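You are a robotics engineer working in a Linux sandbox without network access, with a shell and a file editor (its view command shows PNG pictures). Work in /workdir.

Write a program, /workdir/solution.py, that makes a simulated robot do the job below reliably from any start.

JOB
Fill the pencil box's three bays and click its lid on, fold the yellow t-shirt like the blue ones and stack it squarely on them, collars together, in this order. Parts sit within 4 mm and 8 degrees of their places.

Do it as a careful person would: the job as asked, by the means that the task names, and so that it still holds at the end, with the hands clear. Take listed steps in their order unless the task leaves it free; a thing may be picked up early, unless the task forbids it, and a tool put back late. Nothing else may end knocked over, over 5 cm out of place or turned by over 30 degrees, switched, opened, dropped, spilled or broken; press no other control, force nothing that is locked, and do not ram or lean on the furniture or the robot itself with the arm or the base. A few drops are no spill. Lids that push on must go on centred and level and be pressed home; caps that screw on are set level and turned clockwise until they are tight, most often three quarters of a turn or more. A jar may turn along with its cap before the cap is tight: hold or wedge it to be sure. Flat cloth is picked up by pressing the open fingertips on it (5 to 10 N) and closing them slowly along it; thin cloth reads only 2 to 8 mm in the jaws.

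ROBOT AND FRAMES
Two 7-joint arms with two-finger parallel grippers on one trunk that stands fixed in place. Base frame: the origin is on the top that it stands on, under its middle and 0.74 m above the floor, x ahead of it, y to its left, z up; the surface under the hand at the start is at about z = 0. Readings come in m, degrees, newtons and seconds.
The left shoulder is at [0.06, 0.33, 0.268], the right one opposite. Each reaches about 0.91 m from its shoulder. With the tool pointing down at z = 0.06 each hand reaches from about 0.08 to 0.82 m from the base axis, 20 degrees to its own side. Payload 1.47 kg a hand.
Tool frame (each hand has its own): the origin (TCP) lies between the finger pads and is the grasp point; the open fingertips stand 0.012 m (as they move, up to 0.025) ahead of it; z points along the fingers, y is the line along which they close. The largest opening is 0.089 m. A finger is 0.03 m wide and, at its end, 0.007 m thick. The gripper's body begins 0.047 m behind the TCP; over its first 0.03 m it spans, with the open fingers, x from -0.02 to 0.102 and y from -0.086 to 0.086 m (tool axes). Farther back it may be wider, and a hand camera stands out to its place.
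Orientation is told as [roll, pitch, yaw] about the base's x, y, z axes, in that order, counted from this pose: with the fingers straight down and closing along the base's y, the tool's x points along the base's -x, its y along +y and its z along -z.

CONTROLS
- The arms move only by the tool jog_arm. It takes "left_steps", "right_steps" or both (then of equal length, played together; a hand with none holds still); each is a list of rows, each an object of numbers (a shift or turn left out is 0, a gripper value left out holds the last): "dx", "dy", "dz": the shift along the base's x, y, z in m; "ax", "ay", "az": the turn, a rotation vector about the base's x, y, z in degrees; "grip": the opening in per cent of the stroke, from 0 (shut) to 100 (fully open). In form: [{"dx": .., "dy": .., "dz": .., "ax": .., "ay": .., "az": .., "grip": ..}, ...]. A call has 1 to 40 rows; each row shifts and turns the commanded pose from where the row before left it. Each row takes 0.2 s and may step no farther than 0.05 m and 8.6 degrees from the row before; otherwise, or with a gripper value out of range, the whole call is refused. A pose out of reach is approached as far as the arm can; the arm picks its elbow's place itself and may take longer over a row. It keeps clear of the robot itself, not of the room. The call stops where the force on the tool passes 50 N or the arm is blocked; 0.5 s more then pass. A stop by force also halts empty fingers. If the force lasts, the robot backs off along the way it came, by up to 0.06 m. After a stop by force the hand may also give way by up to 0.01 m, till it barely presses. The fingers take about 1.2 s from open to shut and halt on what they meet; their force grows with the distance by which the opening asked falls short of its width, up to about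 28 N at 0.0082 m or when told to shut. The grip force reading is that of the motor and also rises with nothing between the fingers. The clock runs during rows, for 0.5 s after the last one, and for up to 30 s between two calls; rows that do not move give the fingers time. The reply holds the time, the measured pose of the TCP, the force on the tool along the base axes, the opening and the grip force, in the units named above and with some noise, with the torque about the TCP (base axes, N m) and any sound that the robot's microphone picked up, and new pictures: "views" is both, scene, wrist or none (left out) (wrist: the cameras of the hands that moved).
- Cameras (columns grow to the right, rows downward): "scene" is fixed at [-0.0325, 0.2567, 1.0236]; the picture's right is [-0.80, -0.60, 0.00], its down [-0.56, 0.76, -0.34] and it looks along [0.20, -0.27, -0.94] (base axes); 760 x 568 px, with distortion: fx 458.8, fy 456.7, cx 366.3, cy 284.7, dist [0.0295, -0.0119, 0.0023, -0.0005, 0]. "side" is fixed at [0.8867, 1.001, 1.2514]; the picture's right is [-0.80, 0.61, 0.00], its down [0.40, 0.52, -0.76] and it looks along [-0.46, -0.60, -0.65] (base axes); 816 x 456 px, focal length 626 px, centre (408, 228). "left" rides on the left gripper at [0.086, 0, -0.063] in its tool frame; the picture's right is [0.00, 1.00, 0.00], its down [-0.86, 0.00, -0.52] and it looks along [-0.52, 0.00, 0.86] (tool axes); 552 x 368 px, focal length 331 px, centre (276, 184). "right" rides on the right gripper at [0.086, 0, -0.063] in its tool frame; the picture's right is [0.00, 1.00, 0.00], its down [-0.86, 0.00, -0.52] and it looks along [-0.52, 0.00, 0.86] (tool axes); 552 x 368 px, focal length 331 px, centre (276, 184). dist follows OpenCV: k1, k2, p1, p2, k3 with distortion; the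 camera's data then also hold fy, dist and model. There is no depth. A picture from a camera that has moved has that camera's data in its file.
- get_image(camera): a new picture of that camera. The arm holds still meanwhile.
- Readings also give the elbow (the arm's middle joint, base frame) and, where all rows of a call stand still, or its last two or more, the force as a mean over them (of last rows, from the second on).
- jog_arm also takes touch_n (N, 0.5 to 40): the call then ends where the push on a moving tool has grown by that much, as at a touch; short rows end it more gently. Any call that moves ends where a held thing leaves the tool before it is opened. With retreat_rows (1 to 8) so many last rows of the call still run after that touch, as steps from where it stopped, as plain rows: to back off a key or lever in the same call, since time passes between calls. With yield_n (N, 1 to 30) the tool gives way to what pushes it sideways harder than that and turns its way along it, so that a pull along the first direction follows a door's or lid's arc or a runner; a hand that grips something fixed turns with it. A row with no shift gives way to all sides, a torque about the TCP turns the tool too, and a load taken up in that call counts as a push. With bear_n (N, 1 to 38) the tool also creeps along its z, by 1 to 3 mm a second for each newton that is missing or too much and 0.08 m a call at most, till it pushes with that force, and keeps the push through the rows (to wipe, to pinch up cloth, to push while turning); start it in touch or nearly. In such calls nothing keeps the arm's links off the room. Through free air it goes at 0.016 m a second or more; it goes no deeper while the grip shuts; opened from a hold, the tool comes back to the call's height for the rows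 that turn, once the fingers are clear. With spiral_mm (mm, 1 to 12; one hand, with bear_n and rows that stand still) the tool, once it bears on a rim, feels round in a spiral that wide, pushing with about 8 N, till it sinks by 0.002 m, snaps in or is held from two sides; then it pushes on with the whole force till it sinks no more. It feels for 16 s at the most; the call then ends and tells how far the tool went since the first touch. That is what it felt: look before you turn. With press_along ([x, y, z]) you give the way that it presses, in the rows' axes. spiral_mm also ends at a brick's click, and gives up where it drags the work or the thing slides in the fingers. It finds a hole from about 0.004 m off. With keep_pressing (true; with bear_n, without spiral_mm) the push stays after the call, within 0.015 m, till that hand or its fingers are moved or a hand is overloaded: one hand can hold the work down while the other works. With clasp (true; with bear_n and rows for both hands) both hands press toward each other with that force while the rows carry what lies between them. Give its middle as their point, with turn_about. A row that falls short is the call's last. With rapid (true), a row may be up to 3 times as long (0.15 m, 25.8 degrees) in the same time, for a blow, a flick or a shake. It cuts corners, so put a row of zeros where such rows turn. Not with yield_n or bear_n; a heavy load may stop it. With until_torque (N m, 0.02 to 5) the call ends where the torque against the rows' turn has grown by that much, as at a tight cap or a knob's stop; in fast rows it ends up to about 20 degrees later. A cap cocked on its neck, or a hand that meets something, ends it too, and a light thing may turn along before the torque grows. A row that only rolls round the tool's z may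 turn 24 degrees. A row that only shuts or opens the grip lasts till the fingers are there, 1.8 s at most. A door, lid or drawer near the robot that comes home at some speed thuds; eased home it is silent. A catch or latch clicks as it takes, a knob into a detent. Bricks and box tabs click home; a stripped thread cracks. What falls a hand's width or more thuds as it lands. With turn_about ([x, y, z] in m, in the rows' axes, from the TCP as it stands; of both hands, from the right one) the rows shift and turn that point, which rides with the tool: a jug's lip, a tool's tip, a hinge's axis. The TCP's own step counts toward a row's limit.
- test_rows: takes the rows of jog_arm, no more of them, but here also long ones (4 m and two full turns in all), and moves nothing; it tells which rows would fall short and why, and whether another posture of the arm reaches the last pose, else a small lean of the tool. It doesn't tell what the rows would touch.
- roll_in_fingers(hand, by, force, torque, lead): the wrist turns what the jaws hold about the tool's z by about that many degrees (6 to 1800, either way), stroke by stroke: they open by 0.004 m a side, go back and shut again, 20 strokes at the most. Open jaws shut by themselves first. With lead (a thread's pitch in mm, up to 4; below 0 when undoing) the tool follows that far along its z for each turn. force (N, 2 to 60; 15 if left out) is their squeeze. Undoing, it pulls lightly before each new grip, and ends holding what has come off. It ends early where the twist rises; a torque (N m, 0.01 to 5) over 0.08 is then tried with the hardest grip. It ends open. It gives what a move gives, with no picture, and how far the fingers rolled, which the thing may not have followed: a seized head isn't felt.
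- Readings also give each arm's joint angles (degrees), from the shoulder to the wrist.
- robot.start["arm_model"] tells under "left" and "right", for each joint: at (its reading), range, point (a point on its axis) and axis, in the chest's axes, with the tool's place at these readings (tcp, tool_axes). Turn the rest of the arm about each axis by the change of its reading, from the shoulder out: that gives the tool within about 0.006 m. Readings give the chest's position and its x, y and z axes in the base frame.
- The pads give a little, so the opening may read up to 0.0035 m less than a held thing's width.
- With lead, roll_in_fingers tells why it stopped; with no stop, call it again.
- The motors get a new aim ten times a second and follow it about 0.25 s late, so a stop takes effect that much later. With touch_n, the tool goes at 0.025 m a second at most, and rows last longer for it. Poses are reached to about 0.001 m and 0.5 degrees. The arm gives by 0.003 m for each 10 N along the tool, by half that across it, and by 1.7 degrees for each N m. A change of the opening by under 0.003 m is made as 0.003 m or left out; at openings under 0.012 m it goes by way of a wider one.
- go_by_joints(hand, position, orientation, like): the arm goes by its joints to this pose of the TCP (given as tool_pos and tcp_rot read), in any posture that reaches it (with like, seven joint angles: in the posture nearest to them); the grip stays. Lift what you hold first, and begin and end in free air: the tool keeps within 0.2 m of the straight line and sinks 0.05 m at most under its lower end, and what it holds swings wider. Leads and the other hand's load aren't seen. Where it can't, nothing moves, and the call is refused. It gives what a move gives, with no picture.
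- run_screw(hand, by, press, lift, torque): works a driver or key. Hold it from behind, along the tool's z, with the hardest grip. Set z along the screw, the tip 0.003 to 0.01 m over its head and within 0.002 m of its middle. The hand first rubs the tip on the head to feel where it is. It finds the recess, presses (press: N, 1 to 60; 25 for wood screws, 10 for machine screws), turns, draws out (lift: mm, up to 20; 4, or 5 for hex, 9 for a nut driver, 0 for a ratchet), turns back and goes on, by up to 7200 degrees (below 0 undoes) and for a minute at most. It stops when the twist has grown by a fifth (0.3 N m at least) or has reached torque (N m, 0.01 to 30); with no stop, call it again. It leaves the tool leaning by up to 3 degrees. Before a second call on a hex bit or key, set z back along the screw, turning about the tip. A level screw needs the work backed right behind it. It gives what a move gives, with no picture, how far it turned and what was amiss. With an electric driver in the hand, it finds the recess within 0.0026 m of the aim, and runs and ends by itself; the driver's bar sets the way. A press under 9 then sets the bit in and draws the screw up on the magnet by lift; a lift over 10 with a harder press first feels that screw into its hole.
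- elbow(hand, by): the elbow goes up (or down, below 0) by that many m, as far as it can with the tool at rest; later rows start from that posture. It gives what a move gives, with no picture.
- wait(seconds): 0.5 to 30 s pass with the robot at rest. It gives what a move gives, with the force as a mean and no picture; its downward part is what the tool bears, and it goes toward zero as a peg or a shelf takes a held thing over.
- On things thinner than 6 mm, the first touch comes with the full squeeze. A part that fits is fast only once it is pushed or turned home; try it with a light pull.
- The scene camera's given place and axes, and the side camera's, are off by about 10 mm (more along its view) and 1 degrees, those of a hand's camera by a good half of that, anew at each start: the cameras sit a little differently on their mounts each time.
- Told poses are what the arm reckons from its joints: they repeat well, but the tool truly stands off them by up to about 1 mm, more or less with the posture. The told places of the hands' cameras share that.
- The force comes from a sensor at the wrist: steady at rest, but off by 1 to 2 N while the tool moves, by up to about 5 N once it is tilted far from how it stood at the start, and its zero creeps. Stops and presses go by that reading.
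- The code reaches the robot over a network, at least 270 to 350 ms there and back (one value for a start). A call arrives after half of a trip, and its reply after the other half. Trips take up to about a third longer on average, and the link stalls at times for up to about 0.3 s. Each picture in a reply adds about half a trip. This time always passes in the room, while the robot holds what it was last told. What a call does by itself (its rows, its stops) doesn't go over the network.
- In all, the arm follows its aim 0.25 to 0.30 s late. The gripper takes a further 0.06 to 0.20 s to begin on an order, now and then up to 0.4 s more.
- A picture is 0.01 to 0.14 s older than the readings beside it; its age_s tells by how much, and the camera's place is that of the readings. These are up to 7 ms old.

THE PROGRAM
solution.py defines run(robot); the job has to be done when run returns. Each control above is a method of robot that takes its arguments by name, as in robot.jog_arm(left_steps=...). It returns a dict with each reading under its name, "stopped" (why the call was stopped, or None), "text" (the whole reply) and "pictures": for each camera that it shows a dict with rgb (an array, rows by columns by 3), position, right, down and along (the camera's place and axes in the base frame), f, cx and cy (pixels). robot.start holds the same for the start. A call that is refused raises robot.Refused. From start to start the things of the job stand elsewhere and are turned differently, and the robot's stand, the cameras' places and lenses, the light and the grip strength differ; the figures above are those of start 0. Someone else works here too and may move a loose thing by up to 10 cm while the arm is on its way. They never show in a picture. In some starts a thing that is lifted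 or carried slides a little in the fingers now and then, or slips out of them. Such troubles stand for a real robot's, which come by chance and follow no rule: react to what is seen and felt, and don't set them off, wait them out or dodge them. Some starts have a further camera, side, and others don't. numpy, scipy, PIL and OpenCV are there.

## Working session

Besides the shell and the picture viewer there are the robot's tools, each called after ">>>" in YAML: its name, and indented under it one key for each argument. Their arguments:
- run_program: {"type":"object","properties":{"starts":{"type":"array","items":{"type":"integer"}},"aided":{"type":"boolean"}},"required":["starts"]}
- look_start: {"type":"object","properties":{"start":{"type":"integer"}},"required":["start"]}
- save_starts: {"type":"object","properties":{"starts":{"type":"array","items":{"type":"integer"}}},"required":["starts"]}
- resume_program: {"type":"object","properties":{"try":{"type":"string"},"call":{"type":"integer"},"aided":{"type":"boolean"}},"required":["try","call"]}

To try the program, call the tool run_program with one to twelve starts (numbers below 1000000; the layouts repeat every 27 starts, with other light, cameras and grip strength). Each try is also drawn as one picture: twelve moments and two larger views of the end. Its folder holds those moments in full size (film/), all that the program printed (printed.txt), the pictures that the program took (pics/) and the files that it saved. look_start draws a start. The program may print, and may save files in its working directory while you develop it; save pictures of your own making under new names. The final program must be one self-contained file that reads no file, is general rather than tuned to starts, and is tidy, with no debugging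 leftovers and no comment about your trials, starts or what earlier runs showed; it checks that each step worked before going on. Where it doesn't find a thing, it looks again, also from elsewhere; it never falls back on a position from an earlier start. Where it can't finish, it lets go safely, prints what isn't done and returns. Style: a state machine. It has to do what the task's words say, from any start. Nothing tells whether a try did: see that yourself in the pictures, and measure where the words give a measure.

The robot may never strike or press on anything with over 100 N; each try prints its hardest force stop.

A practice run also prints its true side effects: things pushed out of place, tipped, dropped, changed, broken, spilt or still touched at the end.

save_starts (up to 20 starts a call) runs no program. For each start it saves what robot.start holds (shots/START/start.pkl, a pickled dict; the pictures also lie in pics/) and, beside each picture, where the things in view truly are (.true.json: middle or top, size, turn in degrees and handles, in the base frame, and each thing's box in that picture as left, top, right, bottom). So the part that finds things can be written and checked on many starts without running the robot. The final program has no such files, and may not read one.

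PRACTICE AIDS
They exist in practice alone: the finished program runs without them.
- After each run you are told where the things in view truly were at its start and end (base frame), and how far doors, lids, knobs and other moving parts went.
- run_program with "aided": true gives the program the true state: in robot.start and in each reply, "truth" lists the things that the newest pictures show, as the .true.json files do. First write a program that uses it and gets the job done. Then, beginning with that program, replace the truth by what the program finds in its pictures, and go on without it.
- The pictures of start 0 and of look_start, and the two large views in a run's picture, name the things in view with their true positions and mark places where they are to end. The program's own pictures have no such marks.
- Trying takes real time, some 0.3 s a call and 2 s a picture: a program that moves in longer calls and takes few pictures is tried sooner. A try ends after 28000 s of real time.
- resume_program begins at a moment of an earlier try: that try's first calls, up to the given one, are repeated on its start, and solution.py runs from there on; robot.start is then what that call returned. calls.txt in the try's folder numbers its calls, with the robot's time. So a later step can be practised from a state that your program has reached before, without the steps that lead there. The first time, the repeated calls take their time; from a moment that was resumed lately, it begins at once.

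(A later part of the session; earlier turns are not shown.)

View /workdir/view/scenes0.jpg

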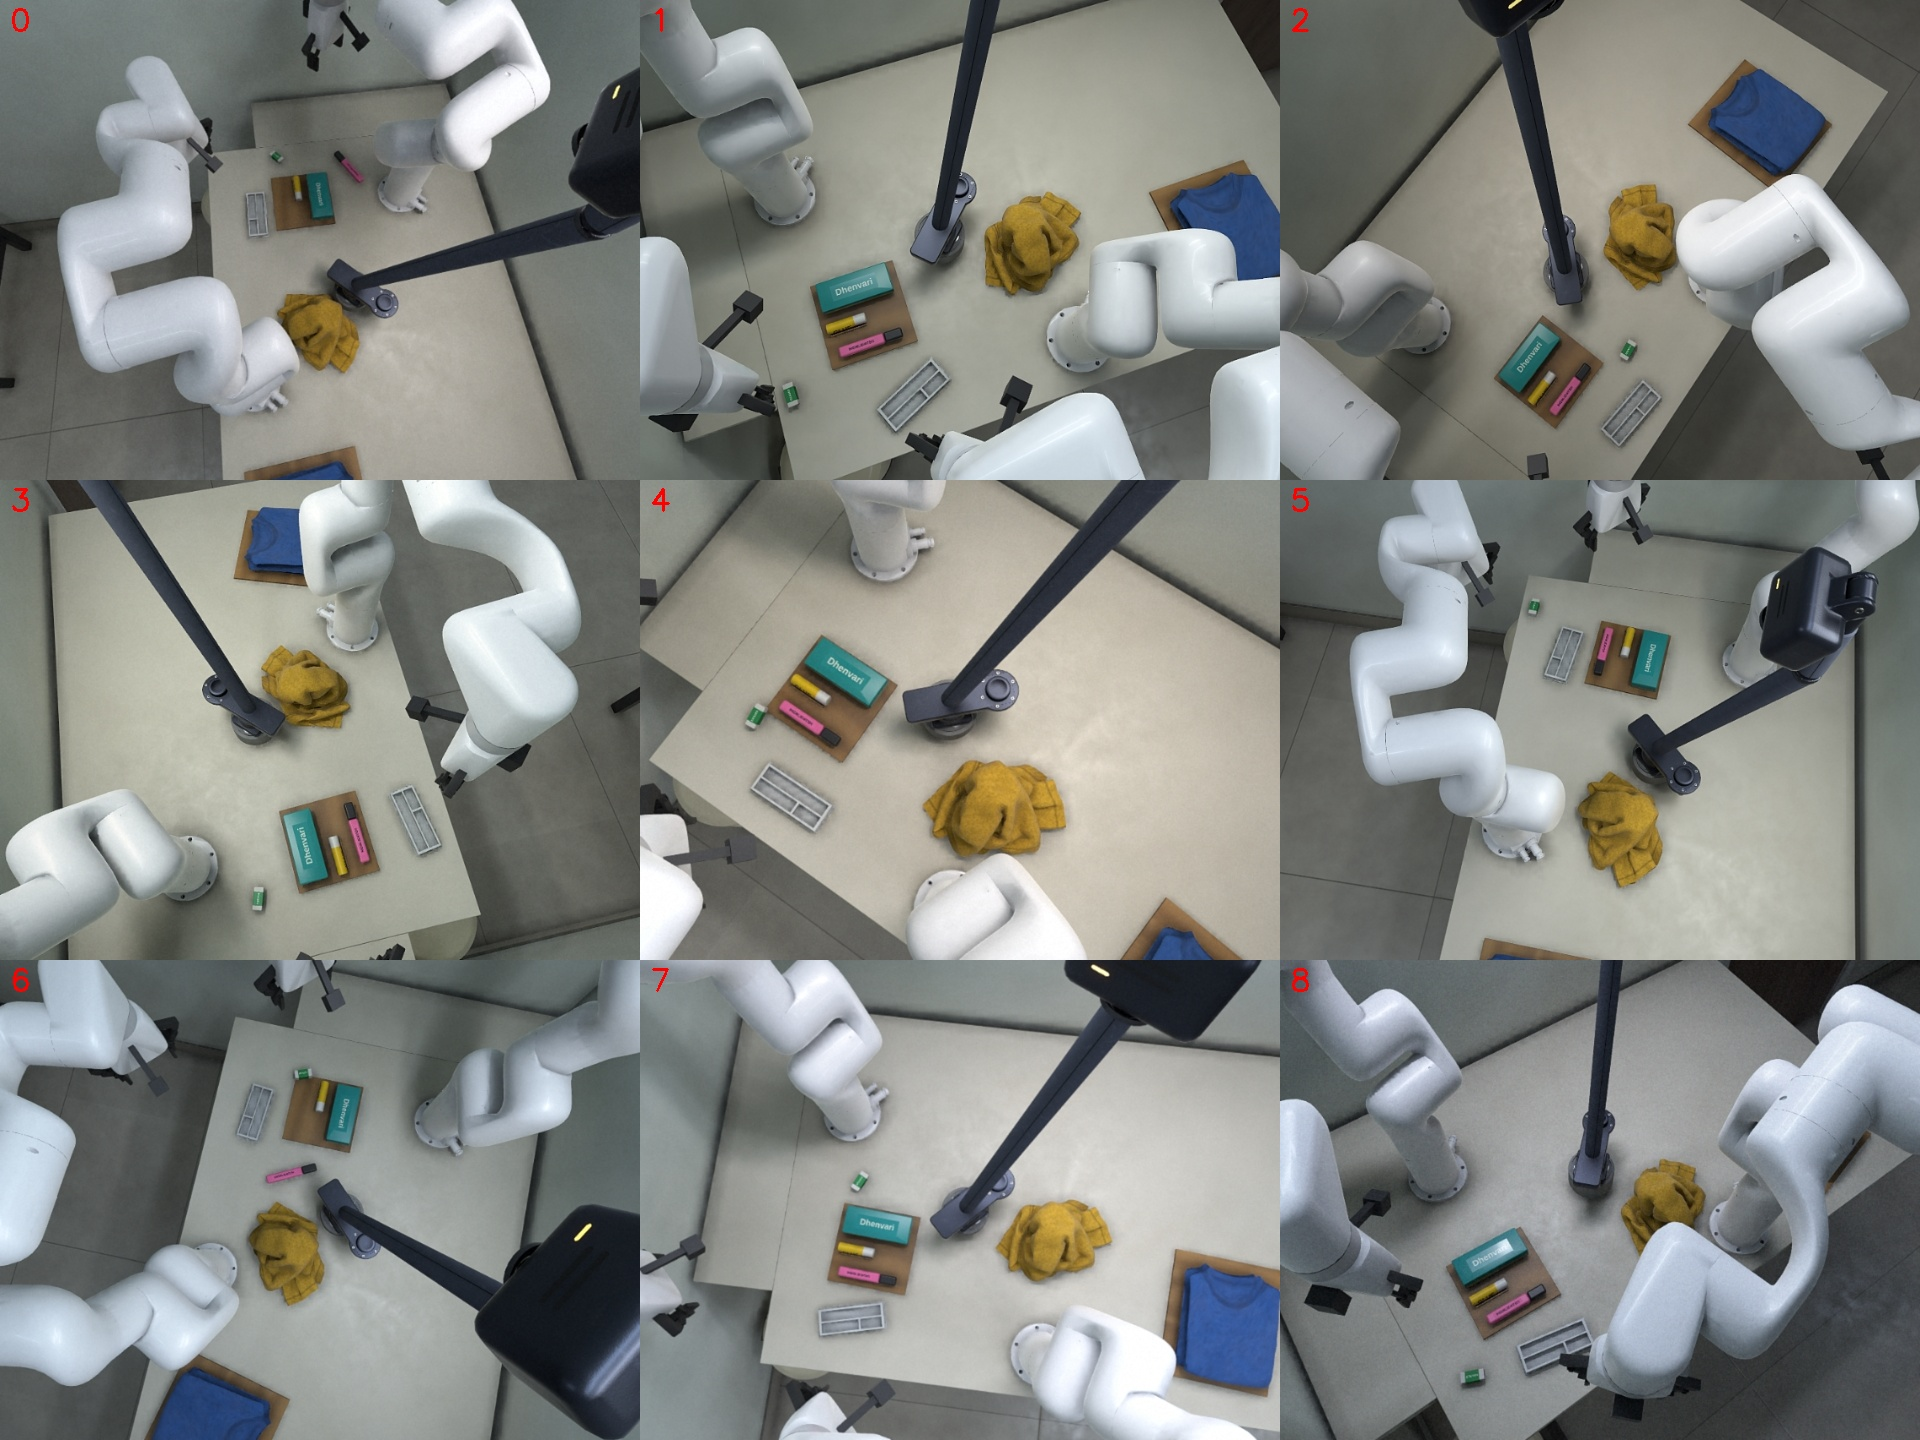

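View /workdir/view/scenes1.jpg

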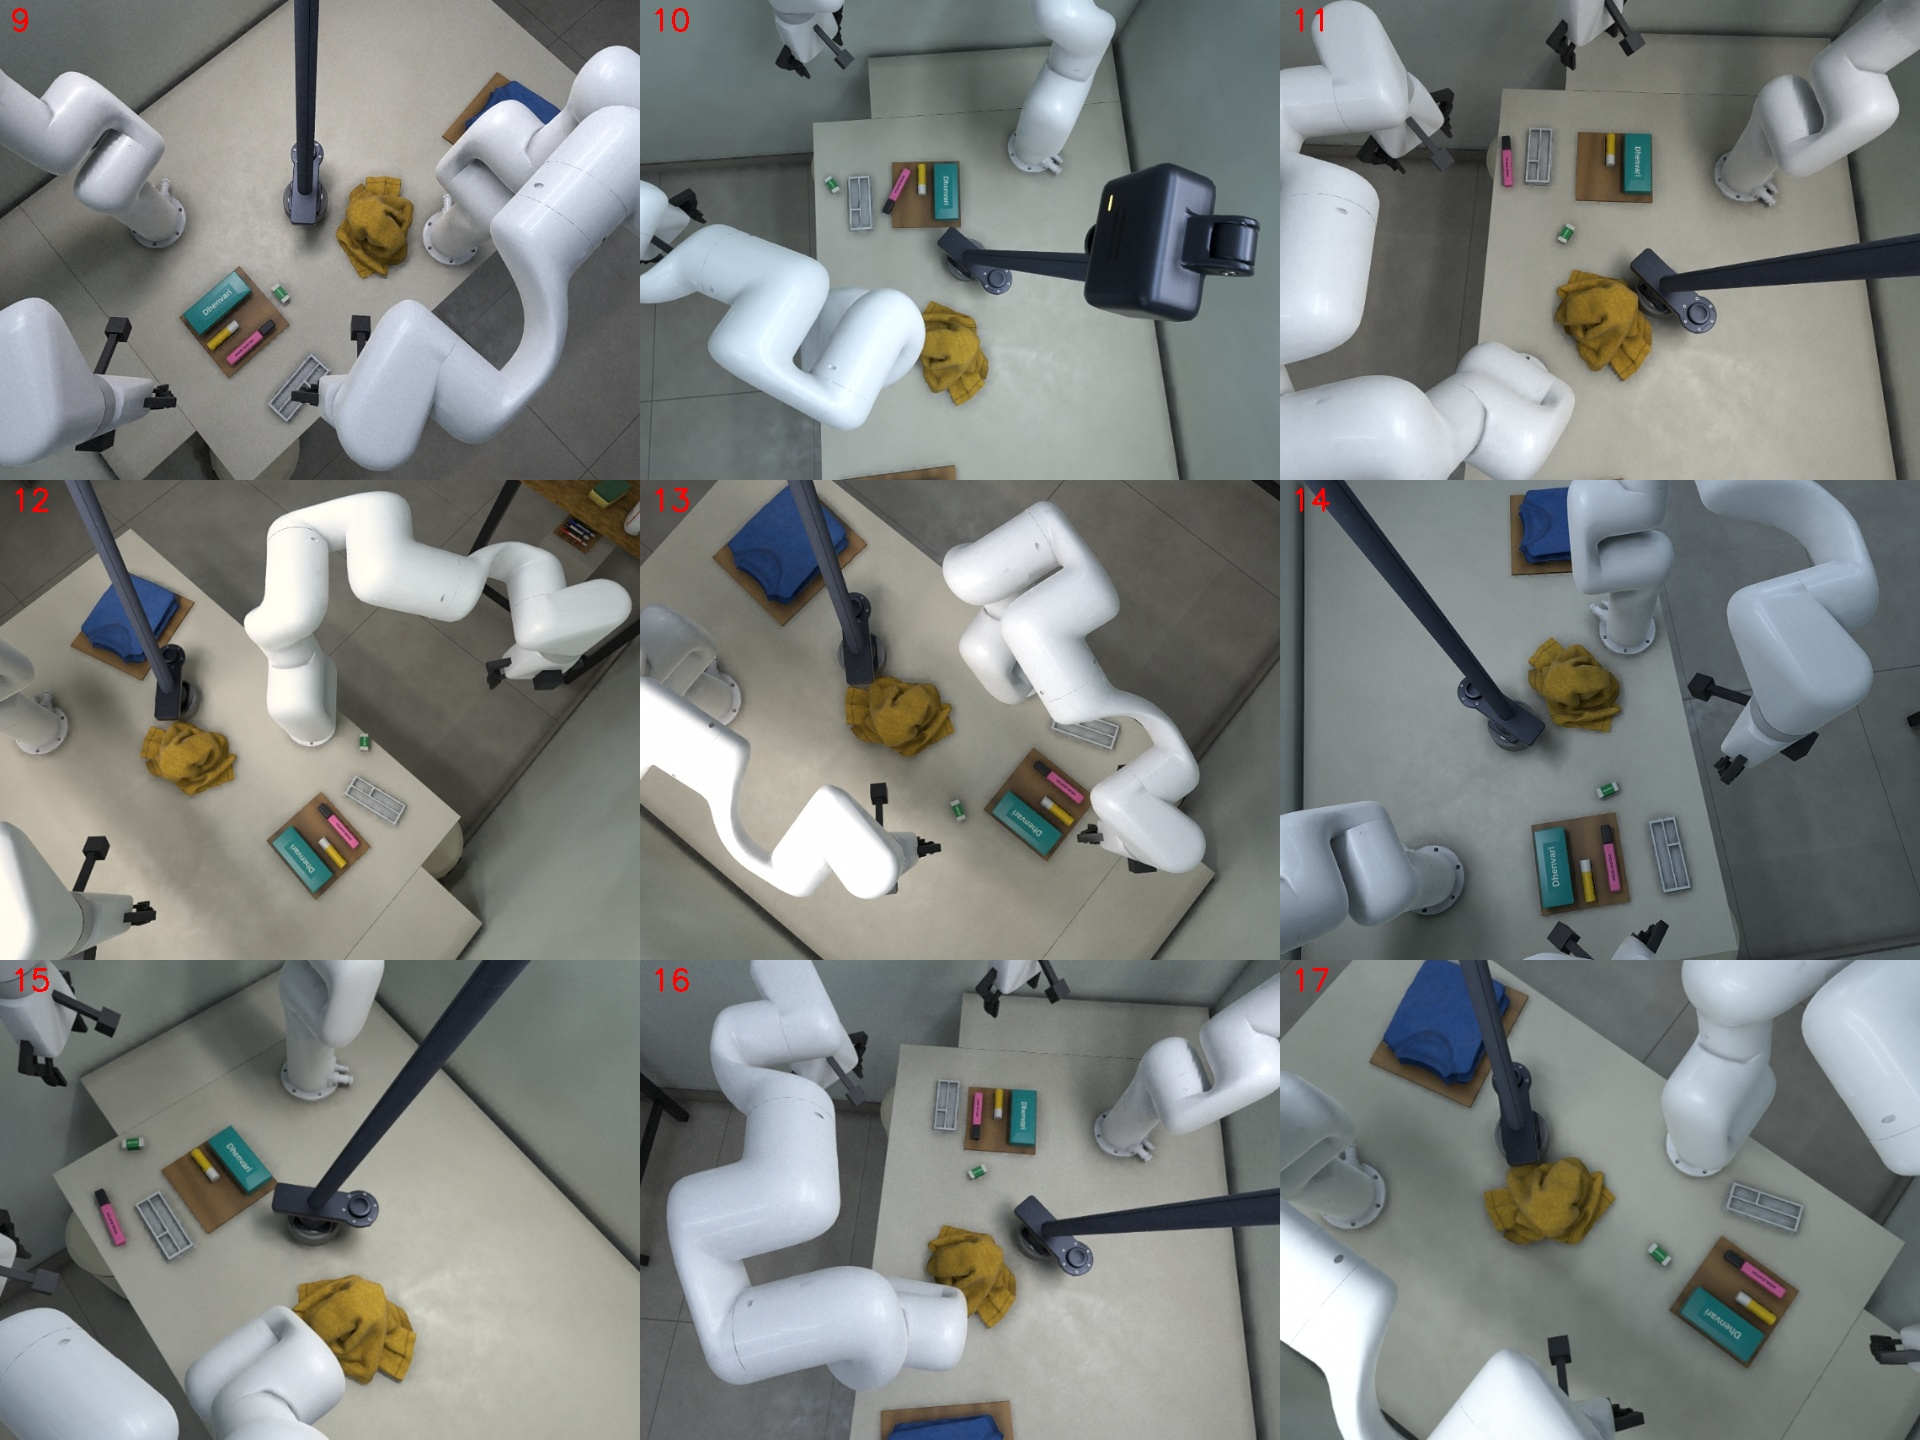

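View /workdir/view/scenes2.jpg

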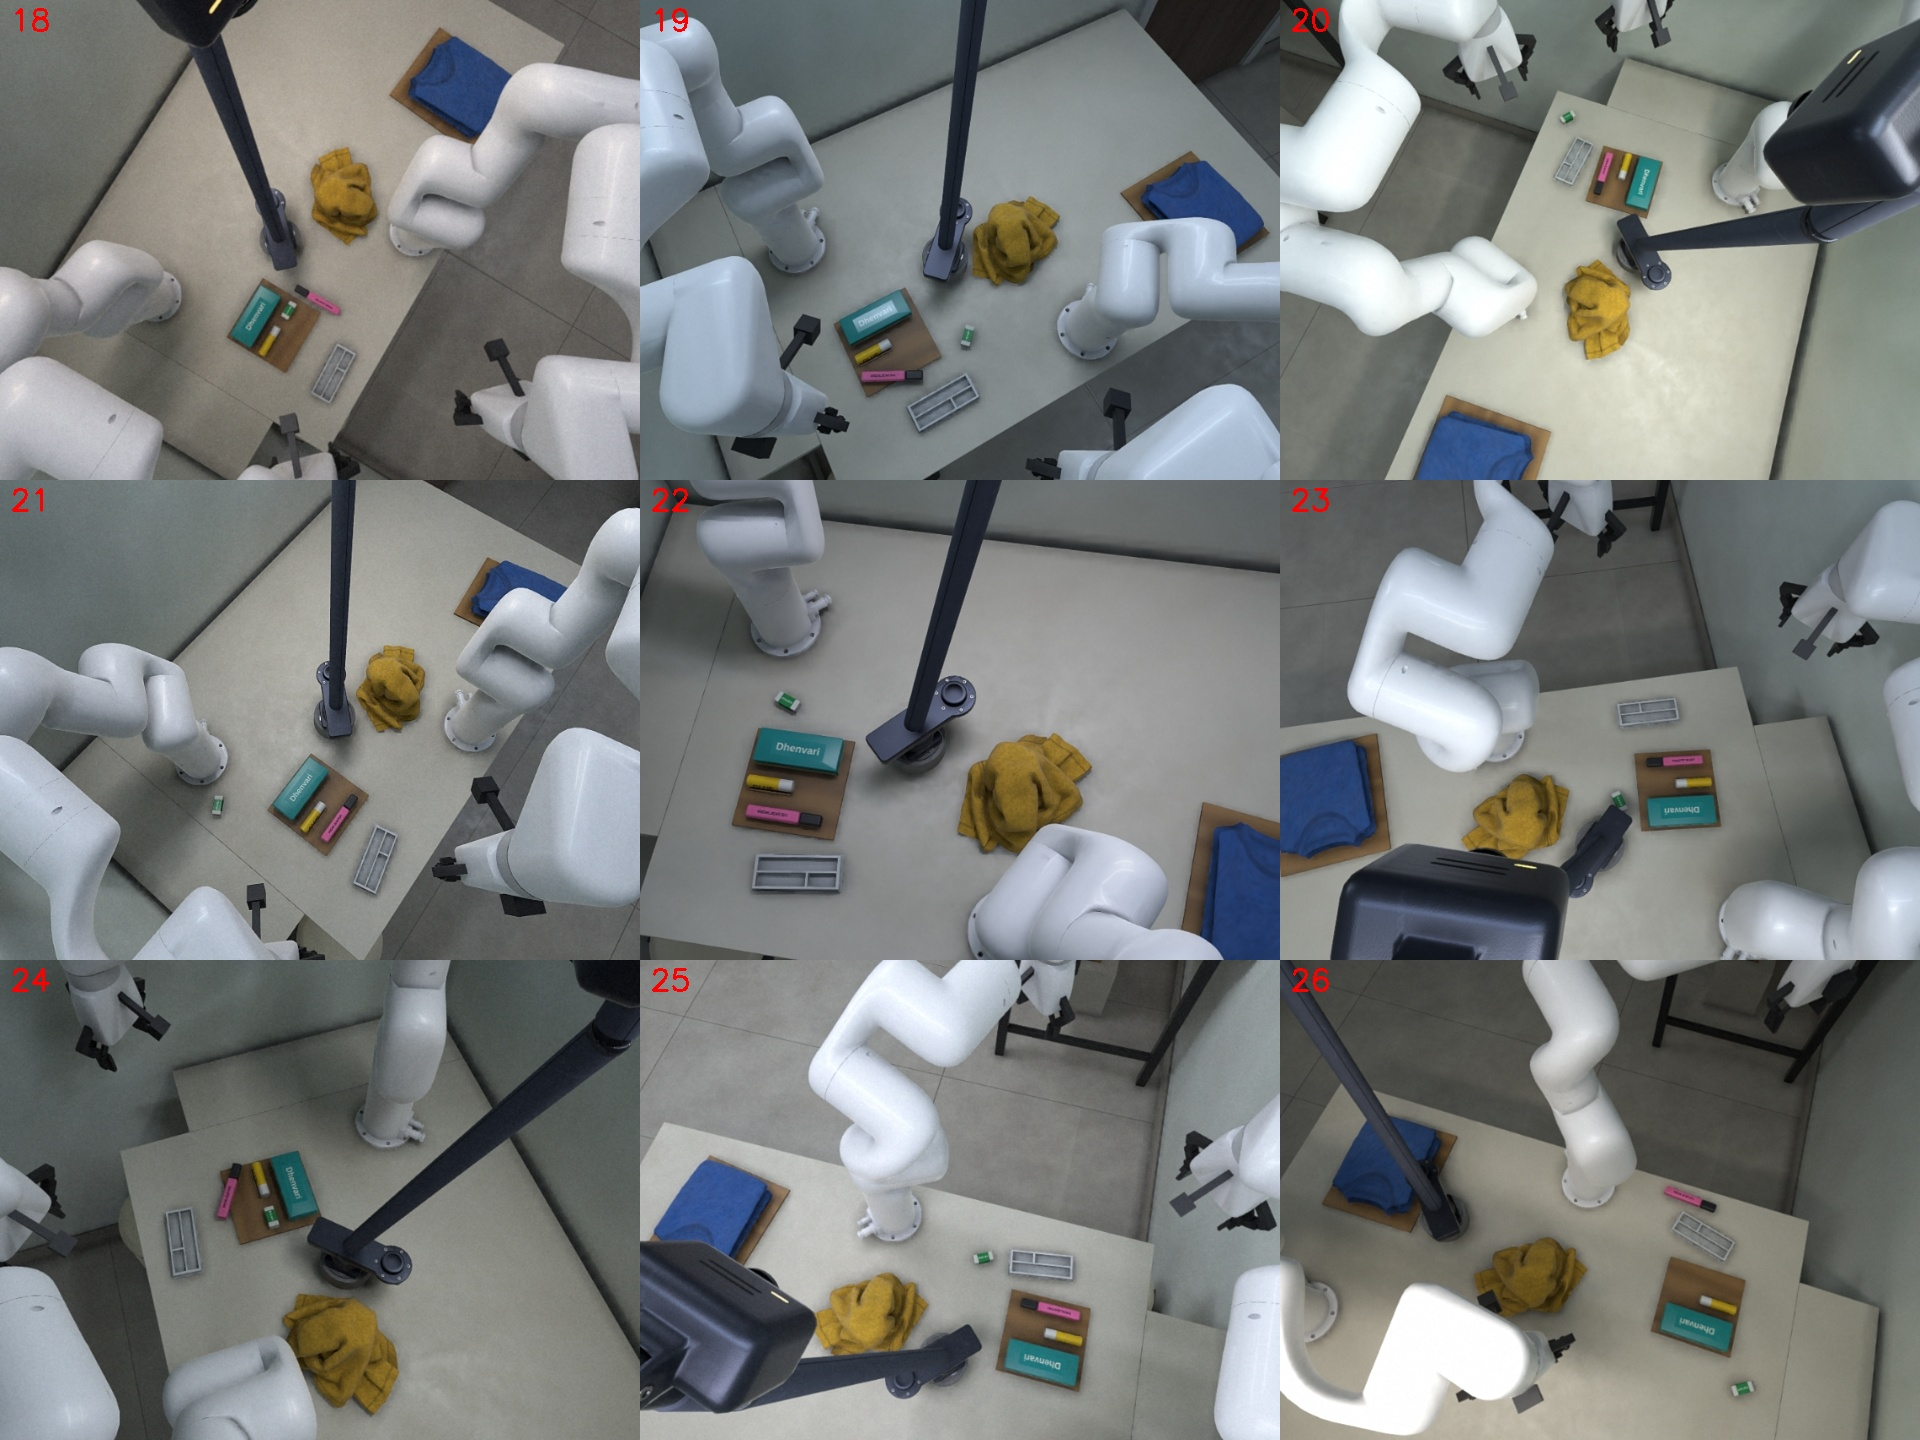

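```bash
cd /workdir; cat > tools/summ.py <<'E'
import pickle,json,glob,numpy as np,sys
names=set()
for i in range(27):
    s=pickle.load(open(f'shots/{i}/start.pkl','rb'))
    th={}
    for f in sorted(glob.glob(f'shots/{i}/pics/*.true.json')):
        for t in json.load(open(f))['things']:
            th.setdefault(t['name'],t); names.add(t['name'])
    b=th['school things board']
    def f(n):
        t=th.get(n)
        if not t: return '---'
        return '%5.2f %5.2f %4d t%d'%(t['centre'][0],t['centre'][1],t.get('yaw',0),t.get('tilt',0))
    print(i,len(s['pictures']),'brd',f('school things board'),'box',f('pencil box'),'hl',f('flat highlighter'),'gl',f('small glue stick'),'er',f('school eraser'),'lid',f('pencil box lid'),'sh',f('yellow t-shirt')[:11])
print(names)
for i in range(27):
    th={}
    for f in sorted(glob.glob(f'shots/{i}/pics/*.true.json')):
        for t in json.load(open(f))['things']:
            th.setdefault(t['name'],t)
    b=th['school things board'];t=th['yellow t-shirt']
    a=np.radians(b['yaw']);R=np.array([[np.cos(a),np.sin(a)],[-np.sin(a),np.cos(a)]])
    c=np.array(t['centre'][:2])
    print(i,(R@(c-b['centre'][:2])).round(3),'base',(R@(-np.array(b['centre'][:2]))).round(3),[tuple((1000*R@(np.array(p[:2])-c)).astype(int).tolist()) for p in t['own_corners']+[t['neck']]],t['top_z'])
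E
python3 tools/summ.py
```

```text
0 4 brd  0.27 -0.14  135 t0 box  0.35 -0.02  134 t0 hl  0.23 -0.31  -16 t0 gl  0.30 -0.15  135 t11 er  0.42 -0.20  176 t0 lid  0.24 -0.17  135 t0 sh  0.01  0.13
1 4 brd  0.20 -0.07  135 t0 box  0.29  0.09  159 t0 hl  0.24 -0.03  135 t0 gl  0.23 -0.09  135 t11 er  0.39 -0.11 -132 t0 lid  0.17 -0.10  135 t0 sh -0.07  0.17
2 4 brd  0.20 -0.07  133 t0 box  0.32  0.09  128 t0 hl  0.25 -0.03  133 t0 gl  0.23 -0.09  133 t11 er  0.19  0.11  -40 t0 lid  0.17 -0.10  133 t0 sh -0.06  0.18
3 4 brd  0.27 -0.13  138 t0 box  0.41  0.00  144 t0 hl  0.32 -0.09  138 t0 gl  0.31 -0.15  138 t11 er  0.22 -0.30  -61 t0 lid  0.24 -0.17  138 t0 sh  0.05  0.13
4 4 brd  0.20 -0.07  135 t0 box  0.29  0.10  136 t0 hl  0.24 -0.03  135 t0 gl  0.23 -0.09  135 t11 er  0.34 -0.06 -130 t10 lid  0.17 -0.10  135 t0 sh -0.04  0.18
5 4 brd  0.23 -0.11  130 t0 box  0.33  0.01  127 t0 hl  0.28 -0.07  130 t0 gl  0.27 -0.13  130 t11 er  0.48 -0.01  132 t0 lid  0.20 -0.14  130 t0 sh -0.07  0.14
6 4 brd  0.24 -0.10  135 t0 box  0.33  0.04  130 t0 hl  0.15  0.04 -108 t0 gl  0.27 -0.12  135 t11 er  0.34 -0.11 -114 t0 lid  0.20 -0.14  135 t0 sh -0.00  0.15
7 4 brd  0.20 -0.06  131 t0 box  0.33  0.03  148 t0 hl  0.25 -0.02  131 t0 gl  0.23 -0.08  131 t11 er  0.14 -0.20 -161 t0 lid  0.16 -0.09  131 t0 sh -0.11  0.16
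8 4 brd  0.27 -0.13  132 t0 box  0.37 -0.00  123 t0 hl  0.31 -0.09  132 t0 gl  0.30 -0.15  132 t11 er  0.45 -0.14  -69 t0 lid  0.23 -0.17  132 t0 sh  0.05  0.17
9 4 brd  0.27 -0.14  135 t0 box  0.40  0.01  142 t0 hl  0.32 -0.10  135 t0 gl  0.30 -0.15  135 t11 er  0.21 -0.04 -135 t0 lid  0.24 -0.17  135 t0 sh  0.04  0.16
10 4 brd  0.19 -0.06  132 t0 box  0.29  0.06  135 t0 hl  0.24 -0.02  105 t0 gl  0.22 -0.08  132 t11 er  0.38  0.07  -14 t0 lid  0.15 -0.10  132 t0 sh -0.10  0.19
11 4 brd  0.27 -0.14  135 t0 box  0.41 -0.03  135 t0 hl  0.45  0.03  -38 t0 gl  0.30 -0.15  135 t11 er  0.23  0.05  -73 t0 lid  0.24 -0.17  135 t0 sh  0.04  0.12Traceback (most recent call last):
  File "/workdir/tools/summ.py", line 9, in <module>
    b=th['school things board']
      ~~^^^^^^^^^^^^^^^^^^^^^^^
KeyError: 'school things board'
```

>>> look_start:
  start: 13

```text
time_s: 0.0
left_tool_pos: [0.3983, 0.4342, 0.2804]
left_tcp_rot: [0.0, 0.0, 0.0]
left_wrist_force: [0.0, 0.0, 0.0]
left_wrist_torque: [0.0, 0.0, 0.0]
left_gripper_width: 0.0887
left_grasp_force: 0.0
left_joint angles: [-47.1, -27.0, 24.9, 131.5, 11.5, 73.7, 152.1]
left_elbow: [0.0152, 0.2491, 0.5509]
right_tool_pos: [0.3884, 0.0474, 0.3002]
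right_tcp_rot: [0.1, -0.1, -0.1]
right_wrist_force: [0.0, 0.0, 0.0]
right_wrist_torque: [0.0, 0.0, 0.0]
right_gripper_width: 0.0887
right_grasp_force: 0.2
right_joint angles: [44.6, 4.0, 4.5, 100.3, -0.3, 75.5, -130.7]
right_elbow: [0.1091, -0.2759, 0.557]
chest position: [0.0001, 0.0001, 0.268]
chest axes: [[1.0, -0.0002, 0.0], [0.0002, 1.0, 0.0], [0.0, 0.0, 1.0]]
pictures: runs/003_start13/pics/000_scene.png, runs/003_start13/pics/000_right.png, runs/003_start13/pics/000_left.png, runs/003_start13/pics/000_side.png
```

View /workdir/runs/003_start13/pics/000_side.png

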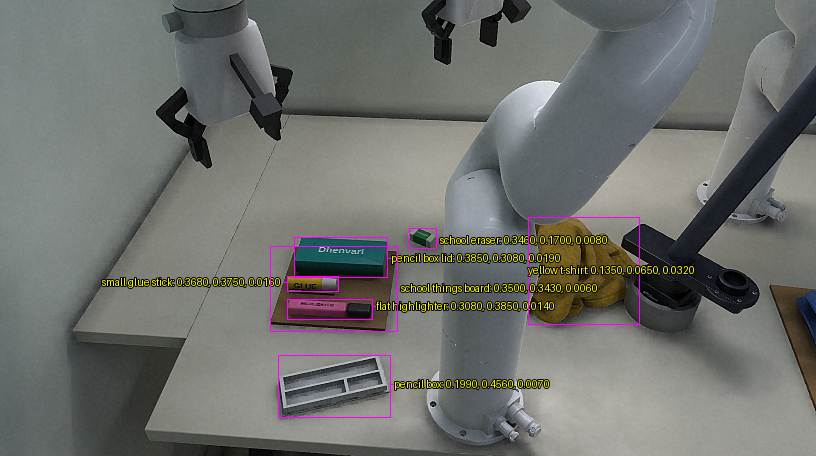

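```bash
cd /workdir; cat shots/12/pics/000_scene.true.json; echo;  cat shots/13/pics/000_side.true.json; echo; sed -i "s/b=th\['school things board'\]/b=th['pencil box lid']/" tools/summ.py; python3 tools/summ.py | tail -43
```

```text
{"time_s": 0.0, "things": [{"name": "pencil box", "centre": [0.257, 0.474, 0.007], "size": [0.141, 0.058, 0.014], "yaw": -124.0, "tilt": 0, "foot_top_z": [0.0, 0.014], "box": [407, 349, 483, 411]}, {"name": "flat highlighter", "centre": [0.314, 0.384, 0.014], "size": [0.124, 0.019, 0.016], "yaw": -140.0, "tilt": 0, "foot_top_z": [0.006, 0.022], "box": [377, 382, 427, 436]}, {"name": "small glue stick", "centre": [0.373, 0.369, 0.016], "size": [0.076, 0.019, 0.019], "yaw": -140.0, "tilt": 11, "foot_top_z": [0.004, 0.027], "box": [378, 422, 412, 459]}, {"name": "school eraser", "centre": [0.117, 0.459, 0.008], "size": [0.043, 0.019, 0.016], "yaw": -4.0, "tilt": 0, "foot_top_z": [0.0, 0.016], "box": [427, 299, 437, 322]}, {"name": "pencil box lid", "centre": [0.385, 0.3, 0.019], "size": [0.141, 0.058, 0.026], "yaw": -140.0, "tilt": 0, "foot_top_z": [0.006, 0.032], "box": [323, 409, 395, 489]}, {"name": "yellow t-shirt", "centre": [0.143, 0.033, 0.032], "corners": [[0.141, 0.146, 0.004], [0.061, -0.063, 0.008], [0.15, -0.075, 0.002], [0.199, 0.142, 0.003]], "top_z": 0.111, "own_corners": [[0.103, 0.102, 0.001], [0.143, 0.041, 0.001], [0.079, -0.056, 0.001], [0.186, 0.118, 0.001]], "lies_open": 0.2, "neck": [0.162, -0.052, 0.005], "box": [167, 285, 281, 373]}]}
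{"time_s": 0.0, "things": [{"name": "pencil box", "centre": [0.199, 0.456, 0.007], "size": [0.141, 0.058, 0.014], "yaw": -115.0, "tilt": 0, "foot_top_z": [0.0, 0.014], "box": [278, 355, 390, 417]}, {"name": "flat highlighter", "centre": [0.308, 0.385, 0.014], "size": [0.124, 0.019, 0.016], "yaw": -135.0, "tilt": 0, "foot_top_z": [0.006, 0.022], "box": [287, 299, 372, 319]}, {"name": "small glue stick", "centre": [0.368, 0.375, 0.016], "size": [0.076, 0.019, 0.019], "yaw": -135.0, "tilt": 11, "foot_top_z": [0.004, 0.027], "box": [287, 276, 338, 291]}, {"name": "school eraser", "centre": [0.346, 0.17, 0.008], "size": [0.043, 0.019, 0.016], "yaw": -163.0, "tilt": 0, "foot_top_z": [0.0, 0.016], "box": [409, 228, 436, 248]}, {"name": "pencil box lid", "centre": [0.385, 0.308, 0.019], "size": [0.141, 0.058, 0.026], "yaw": -135.0, "tilt": 0, "foot_top_z": [0.006, 0.032], "box": [294, 237, 387, 277]}, {"name": "yellow t-shirt", "centre": [0.135, 0.065, 0.032], "corners": [[0.123, 0.178, 0.004], [0.061, -0.038, 0.008], [0.151, -0.042, 0.002], [0.18, 0.179, 0.003]], "top_z": 0.111, "own_corners": [[0.088, 0.13, 0.001], [0.134, 0.073, 0.001], [0.078, -0.029, 0.001], [0.17, 0.153, 0.001]], "lies_open": 0.21, "neck": [0.161, -0.018, 0.005], "box": [528, 217, 639, 324]}, {"name": "school things board", "centre": [0.35, 0.343, 0.006], "size": [0.17, 0.17, 0.011], "yaw": -135.0, "tilt": 0, "foot_top_z": [0.0, 0.011], "box": [270, 246, 397, 331]}]}
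12 4 brd --- box  0.26  0.47 -124 t0 hl  0.31  0.38 -140 t0 gl  0.37  0.37 -140 t11 er  0.12  0.46   -4 t0 lid  0.39  0.30 -140 t0 sh  0.14  0.03
13 4 brd  0.35  0.34 -135 t0 box  0.20  0.46 -115 t0 hl  0.31  0.39 -135 t0 gl  0.37  0.38 -135 t11 er  0.35  0.17 -163 t0 lid  0.39  0.31 -135 t0 sh  0.14  0.07
14 4 brd  0.27 -0.14  135 t0 box  0.40 -0.02  136 t0 hl  0.32 -0.10  135 t0 gl  0.30 -0.15  135 t11 er  0.23  0.01   60 t0 lid  0.24 -0.17  135 t0 sh  0.05  0.15
15 4 brd  0.20 -0.06  137 t0 box  0.28  0.06  133 t0 hl  0.39  0.06  -53 t0 gl  0.23 -0.08  137 t11 er  0.39 -0.10   15 t0 lid  0.17 -0.10  137 t0 sh -0.10  0.18
16 4 brd  0.27 -0.14  135 t0 box  0.39 -0.06  135 t0 hl  0.32 -0.10  135 t0 gl  0.30 -0.15  135 t11 er  0.21 -0.00   76 t0 lid  0.24 -0.17  135 t0 sh  0.04  0.16
17 4 brd  0.36  0.34 -135 t0 box  0.20  0.43 -118 t0 hl  0.32  0.38 -135 t0 gl  0.38  0.37 -135 t11 er  0.26  0.22   39 t0 lid  0.39  0.30 -135 t0 sh  0.13  0.03
18 4 brd  0.20 -0.07  135 t0 box  0.35  0.05  137 t0 hl  0.17  0.05 -133 t0 gl  0.23 -0.09  135 t11 er  0.17 -0.02  135 t0 lid  0.17 -0.10  135 t0 sh -0.07  0.17
19 4 brd  0.20 -0.07  135 t0 box  0.29  0.08  135 t0 hl  0.27 -0.03  108 t0 gl  0.23 -0.09  135 t11 er  0.15  0.09 -179 t0 lid  0.17 -0.10  135 t0 sh -0.09  0.13
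20 4 brd  0.19 -0.07  138 t0 box  0.30  0.03  129 t0 hl  0.23 -0.02  138 t0 gl  0.23 -0.08  138 t11 er  0.43 -0.01   97 t0 lid  0.16 -0.10  138 t0 sh -0.08  0.14
21 4 brd  0.20 -0.06  136 t0 box  0.34  0.04  148 t0 hl  0.24 -0.02  136 t0 gl  0.23 -0.08  136 t11 er  0.17 -0.30  168 t0 lid  0.16 -0.10  136 t0 sh -0.07  0.16
22 4 brd  0.20 -0.07  135 t0 box  0.27  0.06  143 t0 hl  0.24 -0.03  135 t0 gl  0.23 -0.09  135 t11 er  0.14 -0.20  115 t0 lid  0.17 -0.10  135 t0 sh -0.09  0.17
23 4 brd  0.20 -0.06  130 t0 box  0.31  0.09  133 t0 hl  0.24 -0.03  130 t0 gl  0.23 -0.09  130 t11 er  0.10  0.02   62 t0 lid  0.16 -0.10  130 t0 sh -0.06  0.17
24 4 brd  0.20 -0.07  134 t0 box  0.30  0.10  129 t0 hl  0.27 -0.03  -75 t0 gl  0.23 -0.08  134 t11 er  0.17 -0.02  134 t0 lid  0.16 -0.10  134 t0 sh -0.06  0.14
25 4 brd  0.20 -0.07  136 t0 box  0.28  0.07  144 t0 hl  0.25 -0.02  136 t0 gl  0.24 -0.08  136 t11 er  0.18  0.14  -16 t0 lid  0.17 -0.10  136 t0 sh -0.09  0.15
26 4 brd --- box  0.29  0.50 -150 t0 hl  0.20  0.52   40 t0 gl  0.44  0.45 -135 t11 er  0.60  0.40   77 t0 lid  0.46  0.38 -135 t0 sh  0.21  0.12
{'flat highlighter', 'pencil box', 'pencil box lid', 'school eraser', 'school things board', 'yellow t-shirt', 'small glue stick'}
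0 [ 0.371 -0.057] base [0.29  0.045] [(4, -79), (-3, -6), (98, 48), (-77, -54), (23, 84)] 0.111
1 [ 0.358 -0.02 ] base [0.19  0.045] [(-10, -78), (-4, -6), (106, 29), (-85, -38), (38, 77)] 0.111
2 [ 0.358 -0.028] base [0.189 0.05 ] [(2, -79), (-3, -7), (99, 46), (-78, -52), (25, 82)] 0.111
3 [ 0.341 -0.094] base [0.291 0.037] [(-10, -78), (-4, -5), (106, 29), (-86, -38), (38, 77)] 0.111
4 [ 0.347 -0.052] base [0.19  0.045] [(0, -79), (-4, -7), (101, 43), (-79, -50), (28, 82)] 0.111
5 [0.39  0.023] base [0.235 0.06 ] [(-10, -78), (-4, -6), (105, 29), (-85, -40), (37, 77)] 0.111
6 [ 0.351 -0.06 ] base [0.24  0.045] [(-9, -79), (-4, -6), (104, 32), (-85, -41), (36, 78)] 0.111
7 [0.371 0.044] base [0.178 0.063] [(-15, -78), (-5, -6), (108, 22), (-87, -33), (43, 74)] 0.111
8 [ 0.365 -0.088] base [0.275 0.059] [(0, -79), (-3, -7), (101, 43), (-79, -50), (26, 82)] 0.111
9 [ 0.371 -0.099] base [0.29  0.045] [(0, -79), (-3, -6), (101, 42), (-79, -50), (28, 82)] 0.111
10 [ 0.38  -0.001] base [0.172 0.046] [(-17, -77), (-5, -5), (108, 20), (-88, -31), (45, 74)] 0.111
11 [ 0.346 -0.067] base [0.29  0.045] [(0, -79), (-3, -6), (101, 43), (-79, -50), (27, 82)] 0.111
12 [0.357 0.049] base [ 0.488 -0.018] [(-13, -78), (-5, -6), (106, 27), (-87, -37), (40, 77)] 0.111
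13 [ 0.349 -0.005] base [ 0.49  -0.054] [(-12, -79), (-4, -6), (106, 26), (-86, -37), (40, 77)] 0.111
14 [ 0.36  -0.091] base [0.29  0.045] [(-7, -79), (-4, -7), (105, 34), (-83, -43), (34, 79)] 0.111
15 [ 0.387 -0.026] base [0.188 0.04 ] [(-22, -75), (-5, -4), (110, 12), (-90, -24), (51, 71)] 0.111
16 [ 0.374 -0.1  ] base [0.29  0.045] [(4, -79), (-2, -7), (99, 48), (-77, -54), (24, 84)] 0.111
17 [0.375 0.005] base [ 0.492 -0.064] [(12, -78), (-2, -7), (94, 57), (-71, -61), (15, 84)] 0.111
18 [ 0.36 -0.03] base [0.19  0.045] [(7, -79), (-3, -6), (96, 53), (-74, -56), (20, 85)] 0.111
19 [0.348 0.016] base [0.19  0.045] [(-26, -74), (-6, -4), (109, 7), (-92, -20), (53, 68)] 0.111
20 [ 0.344 -0.021] base [0.187 0.031] [(-20, -76), (-5, -5), (109, 16), (-90, -28), (47, 72)] 0.111
21 [ 0.343 -0.024] base [0.186 0.041] [(-19, -76), (-4, -5), (109, 17), (-89, -29), (47, 72)] 0.111
22 [ 0.373 -0.011] base [0.19  0.045] [(11, -79), (-2, -8), (93, 57), (-71, -62), (15, 84)] 0.111
23 [ 0.341 -0.003] base [0.177 0.062] [(-5, -78), (-4, -5), (103, 36), (-82, -44), (32, 80)] 0.111
24 [ 0.328 -0.012] base [0.184 0.048] [(-17, -78), (-5, -5), (107, 20), (-89, -33), (43, 74)] 0.111
25 [ 0.361 -0.003] base [0.193 0.045] [(-8, -79), (-5, -6), (105, 32), (-84, -41), (36, 79)] 0.111
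26 [0.36  0.009] base [ 0.59  -0.055] [(-5, -79), (-4, -6), (104, 35), (-83, -43), (34, 79)] 0.111
```

```bash
cd /workdir; cat > tools/cam.py <<'E'
import numpy as np,cv2,pickle,json,glob
def proj(p,P):
    d=np.asarray(P,float)-p['position']
    z=d@np.array(p['along']); x=d@np.array(p['right'])/z; y=d@np.array(p['down'])/z
    if 'dist' in p:
        k1,k2,p1,p2,k3=p['dist']; r2=x*x+y*y; g=1+k1*r2+k2*r2*r2+k3*r2**3
        x,y=x*g+2*p1*x*y+p2*(r2+2*x*x),y*g+p1*(r2+2*y*y)+2*p2*x*y
        z=np.where(r2>1.6,-1,z)
    u=p['cx']+p['f']*x; v=p['cy']+p.get('fy',p['f'])*y
    return np.stack([np.where(z>0,u,-9),np.where(z>0,v,-9)],-1)
def ortho(p,x0,x1,y0,y1,res,z=0):
    X,Y=np.meshgrid(np.arange(x0,x1,res),np.arange(y1,y0,-res))
    uv=proj(p,np.stack([X,Y,0*X+z],-1)).astype(np.float32)
    return cv2.remap(p['rgb'],uv[...,0],uv[...,1],cv2.INTER_CUBIC)[:,:,::-1].copy()
def start(i): return pickle.load(open(f'/workdir/shots/{i}/start.pkl','rb'))
def truth(i):
    th={}
    for f in sorted(glob.glob(f'/workdir/shots/{i}/pics/*.true.json')):
        for t in json.load(open(f))['things']: th.setdefault(t['name'],t)
    return th
def loadpic(f):
    p=json.load(open(f[:-4]+'.json'))
    p={k:(np.array(v) if isinstance(v,list) else v) for k,v in p.items()}
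    p['rgb']=cv2.imread(f)[:,:,::-1].copy(); return p
def grid(im,x0,x1,y0,y1,res,st=.1):
    for x in np.arange(np.ceil(x0/st)*st,x1,st):
        u=int(round((x-x0)/res))
        cv2.putText(im,'%.1f'%x,(u-10,10),0,.3,(0,255,255),1)
        for y in np.arange(np.ceil(y0/st)*st,y1,st):
            v=int(round((y1-y)/res)); cv2.circle(im,(u,v),1,(0,0,255),-1); cv2.putText(im,'%.1f'%y,(0,v+3),0,.3,(0,255,255),1)
    return im
E
python3 -c "
import sys;sys.path.insert(0,'tools')
from cam import *
ims=[]
for i in (21,3,12,26):
    s=start(i);a=(-1,0.9,-0.8,0.9,0.0025)
    ims.append(grid(ortho(s['pictures']['scene'],*a),*a))
cv2.imwrite('view/o.jpg',np.vstack([np.hstack(ims[:2]),np.hstack(ims[2:])]))
print({start(i)['pictures']['scene'].get('model') for i in range(27)})
"
```

```text
{'radial'}
```

View /workdir/view/o.jpg

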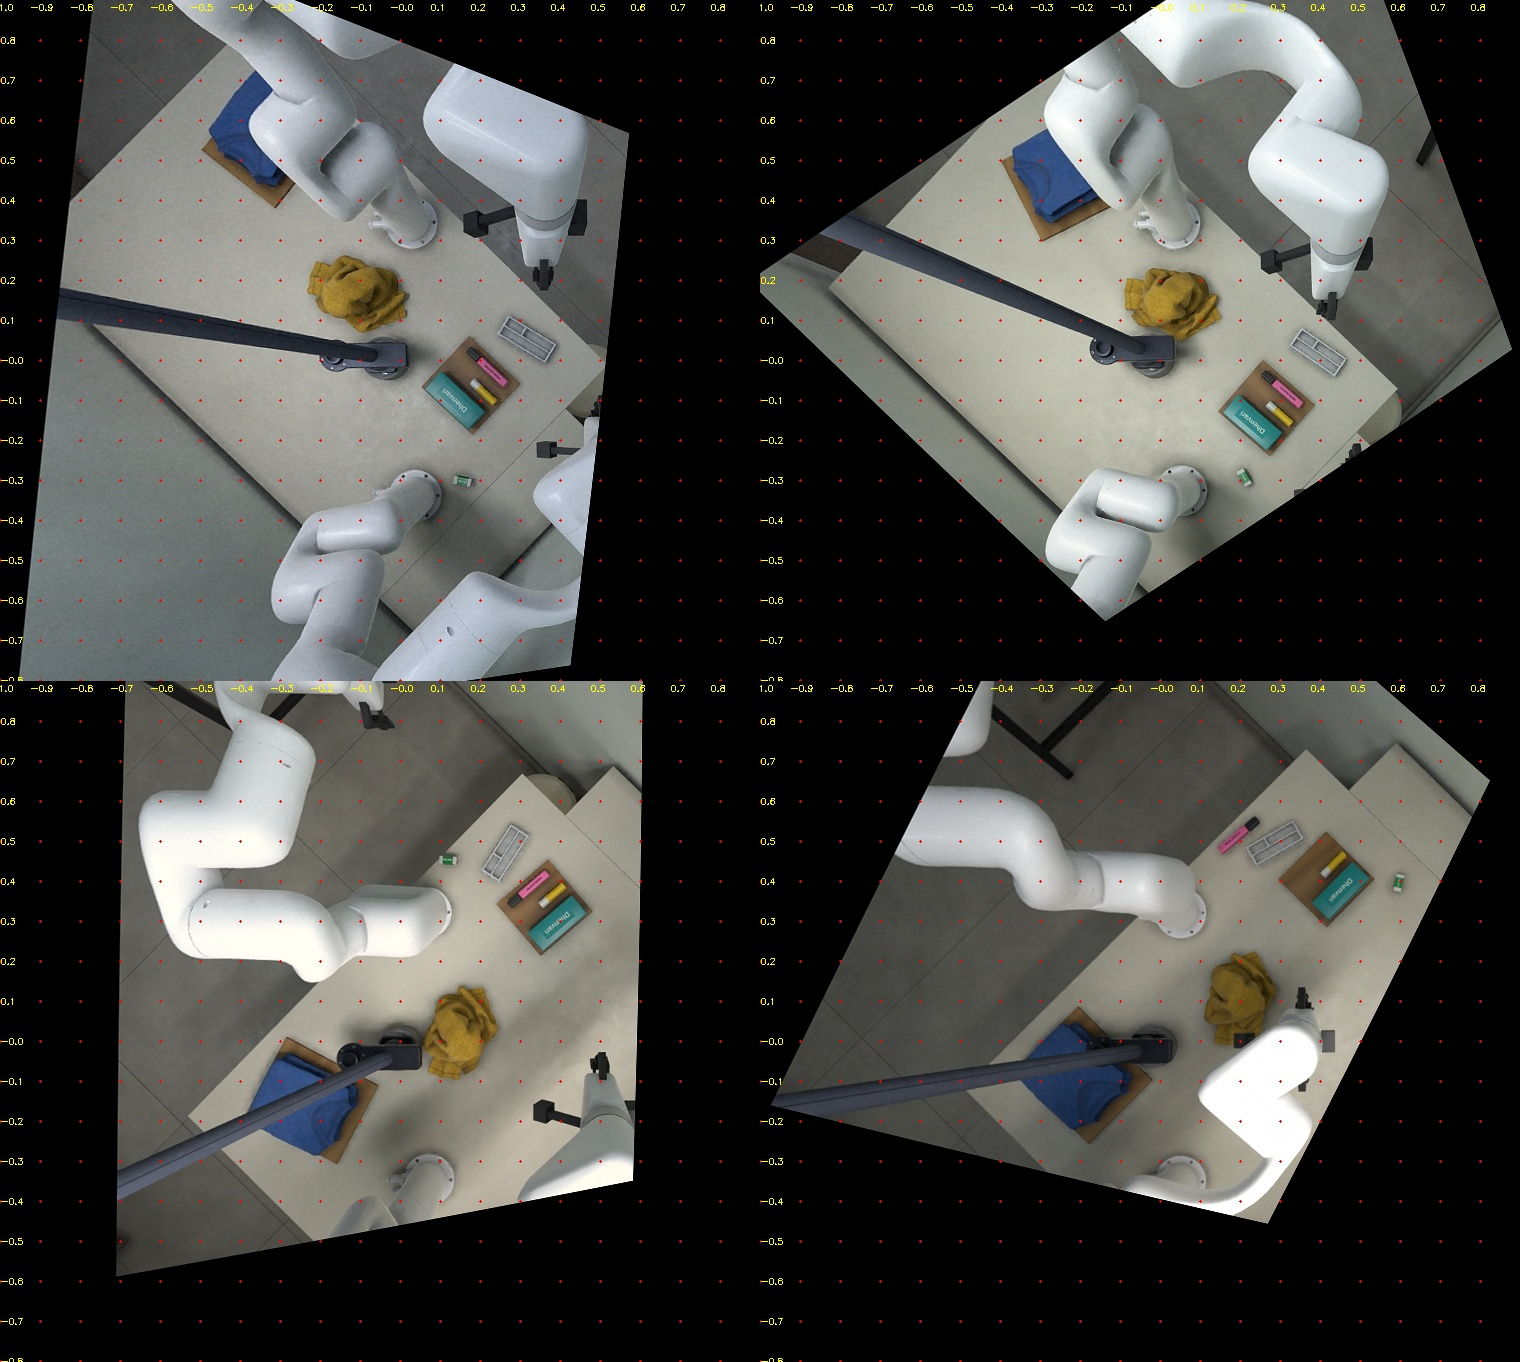

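```bash
cd /workdir; cat > solution.py <<'E'
import numpy as np, time, os, json
from scipy.spatial.transform import Rotation as Rot
R0=np.diag([-1.,1,-1])
def rot(rpy): return Rot.from_euler('xyz',rpy,degrees=True).as_matrix()@R0
def rows(p0,Ra,p1,Rb,step=0.04,ast=8):
    d=np.array(p1)-p0; w=Rot.from_matrix(Rb@Ra.T).as_rotvec(degrees=True)
    n=int(max(1,np.ceil(np.linalg.norm(d)/step),np.ceil(np.linalg.norm(w)/ast)))
    return [dict(zip(('dx','dy','dz','ax','ay','az'),map(float,np.r_[d,w]/n))) for _ in range(n)]
def run(robot):
    print(os.getcwd(),os.listdir('.'),os.cpu_count())
    st=dict(robot.start)
    def go(h,p,rpy,**k):
        t=time.time()
        r=robot.jog_arm(**{h+'_steps':rows(np.array(st[h+'_tool_pos']),rot(st[h+'_tcp_rot']),p,rot(rpy))},**k)
        st.update(r)
        print('%.1fs'%(time.time()-t),r['time_s'],r['stopped'],r[h+'_tool_pos'],r[h+'_tcp_rot'],r[h+'_joint angles'])
        return r
    th={t['name']:t for t in st['truth']}
    b=th['pencil box']['centre']
    r=go('right',[0.35,-0.35,0.3],[0,0,30])
    r=go('left',[b[0],b[1],0.2],[0,0,20],views='wrist')
    print(r['text'],list(r))
    r=go('left',[b[0],b[1],0.05],[0,0,69],views='wrist')
    r=go('left',[0.22,-0.05,0.07],[0,0,45],views='wrist')
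    r=go('left',[0.22,-0.05,0.3],[0,0,45],views='wrist')
    t=robot.test_rows(left_steps=[dict(dx=-0.04,dy=0.005)]*15); print(t)
    r=go('left',[0.1,0.08,0.3],[0,0,45])
    r=go('left',[-0.07,0.16,0.25],[0,0,20],views='wrist')
    r=go('left',[-0.3,0.3,0.25],[0,0,0],views='wrist')
    r=go('left',[-0.3,0.52,0.2],[0,0,-45],views='both')
    print(r['truth'])
    t=time.time(); r=robot.get_image(camera='side'); print(time.time()-t, list(r))
    t=time.time(); r=robot.wait(seconds=10); print(time.time()-t)
E
```

```text
(no output)
```

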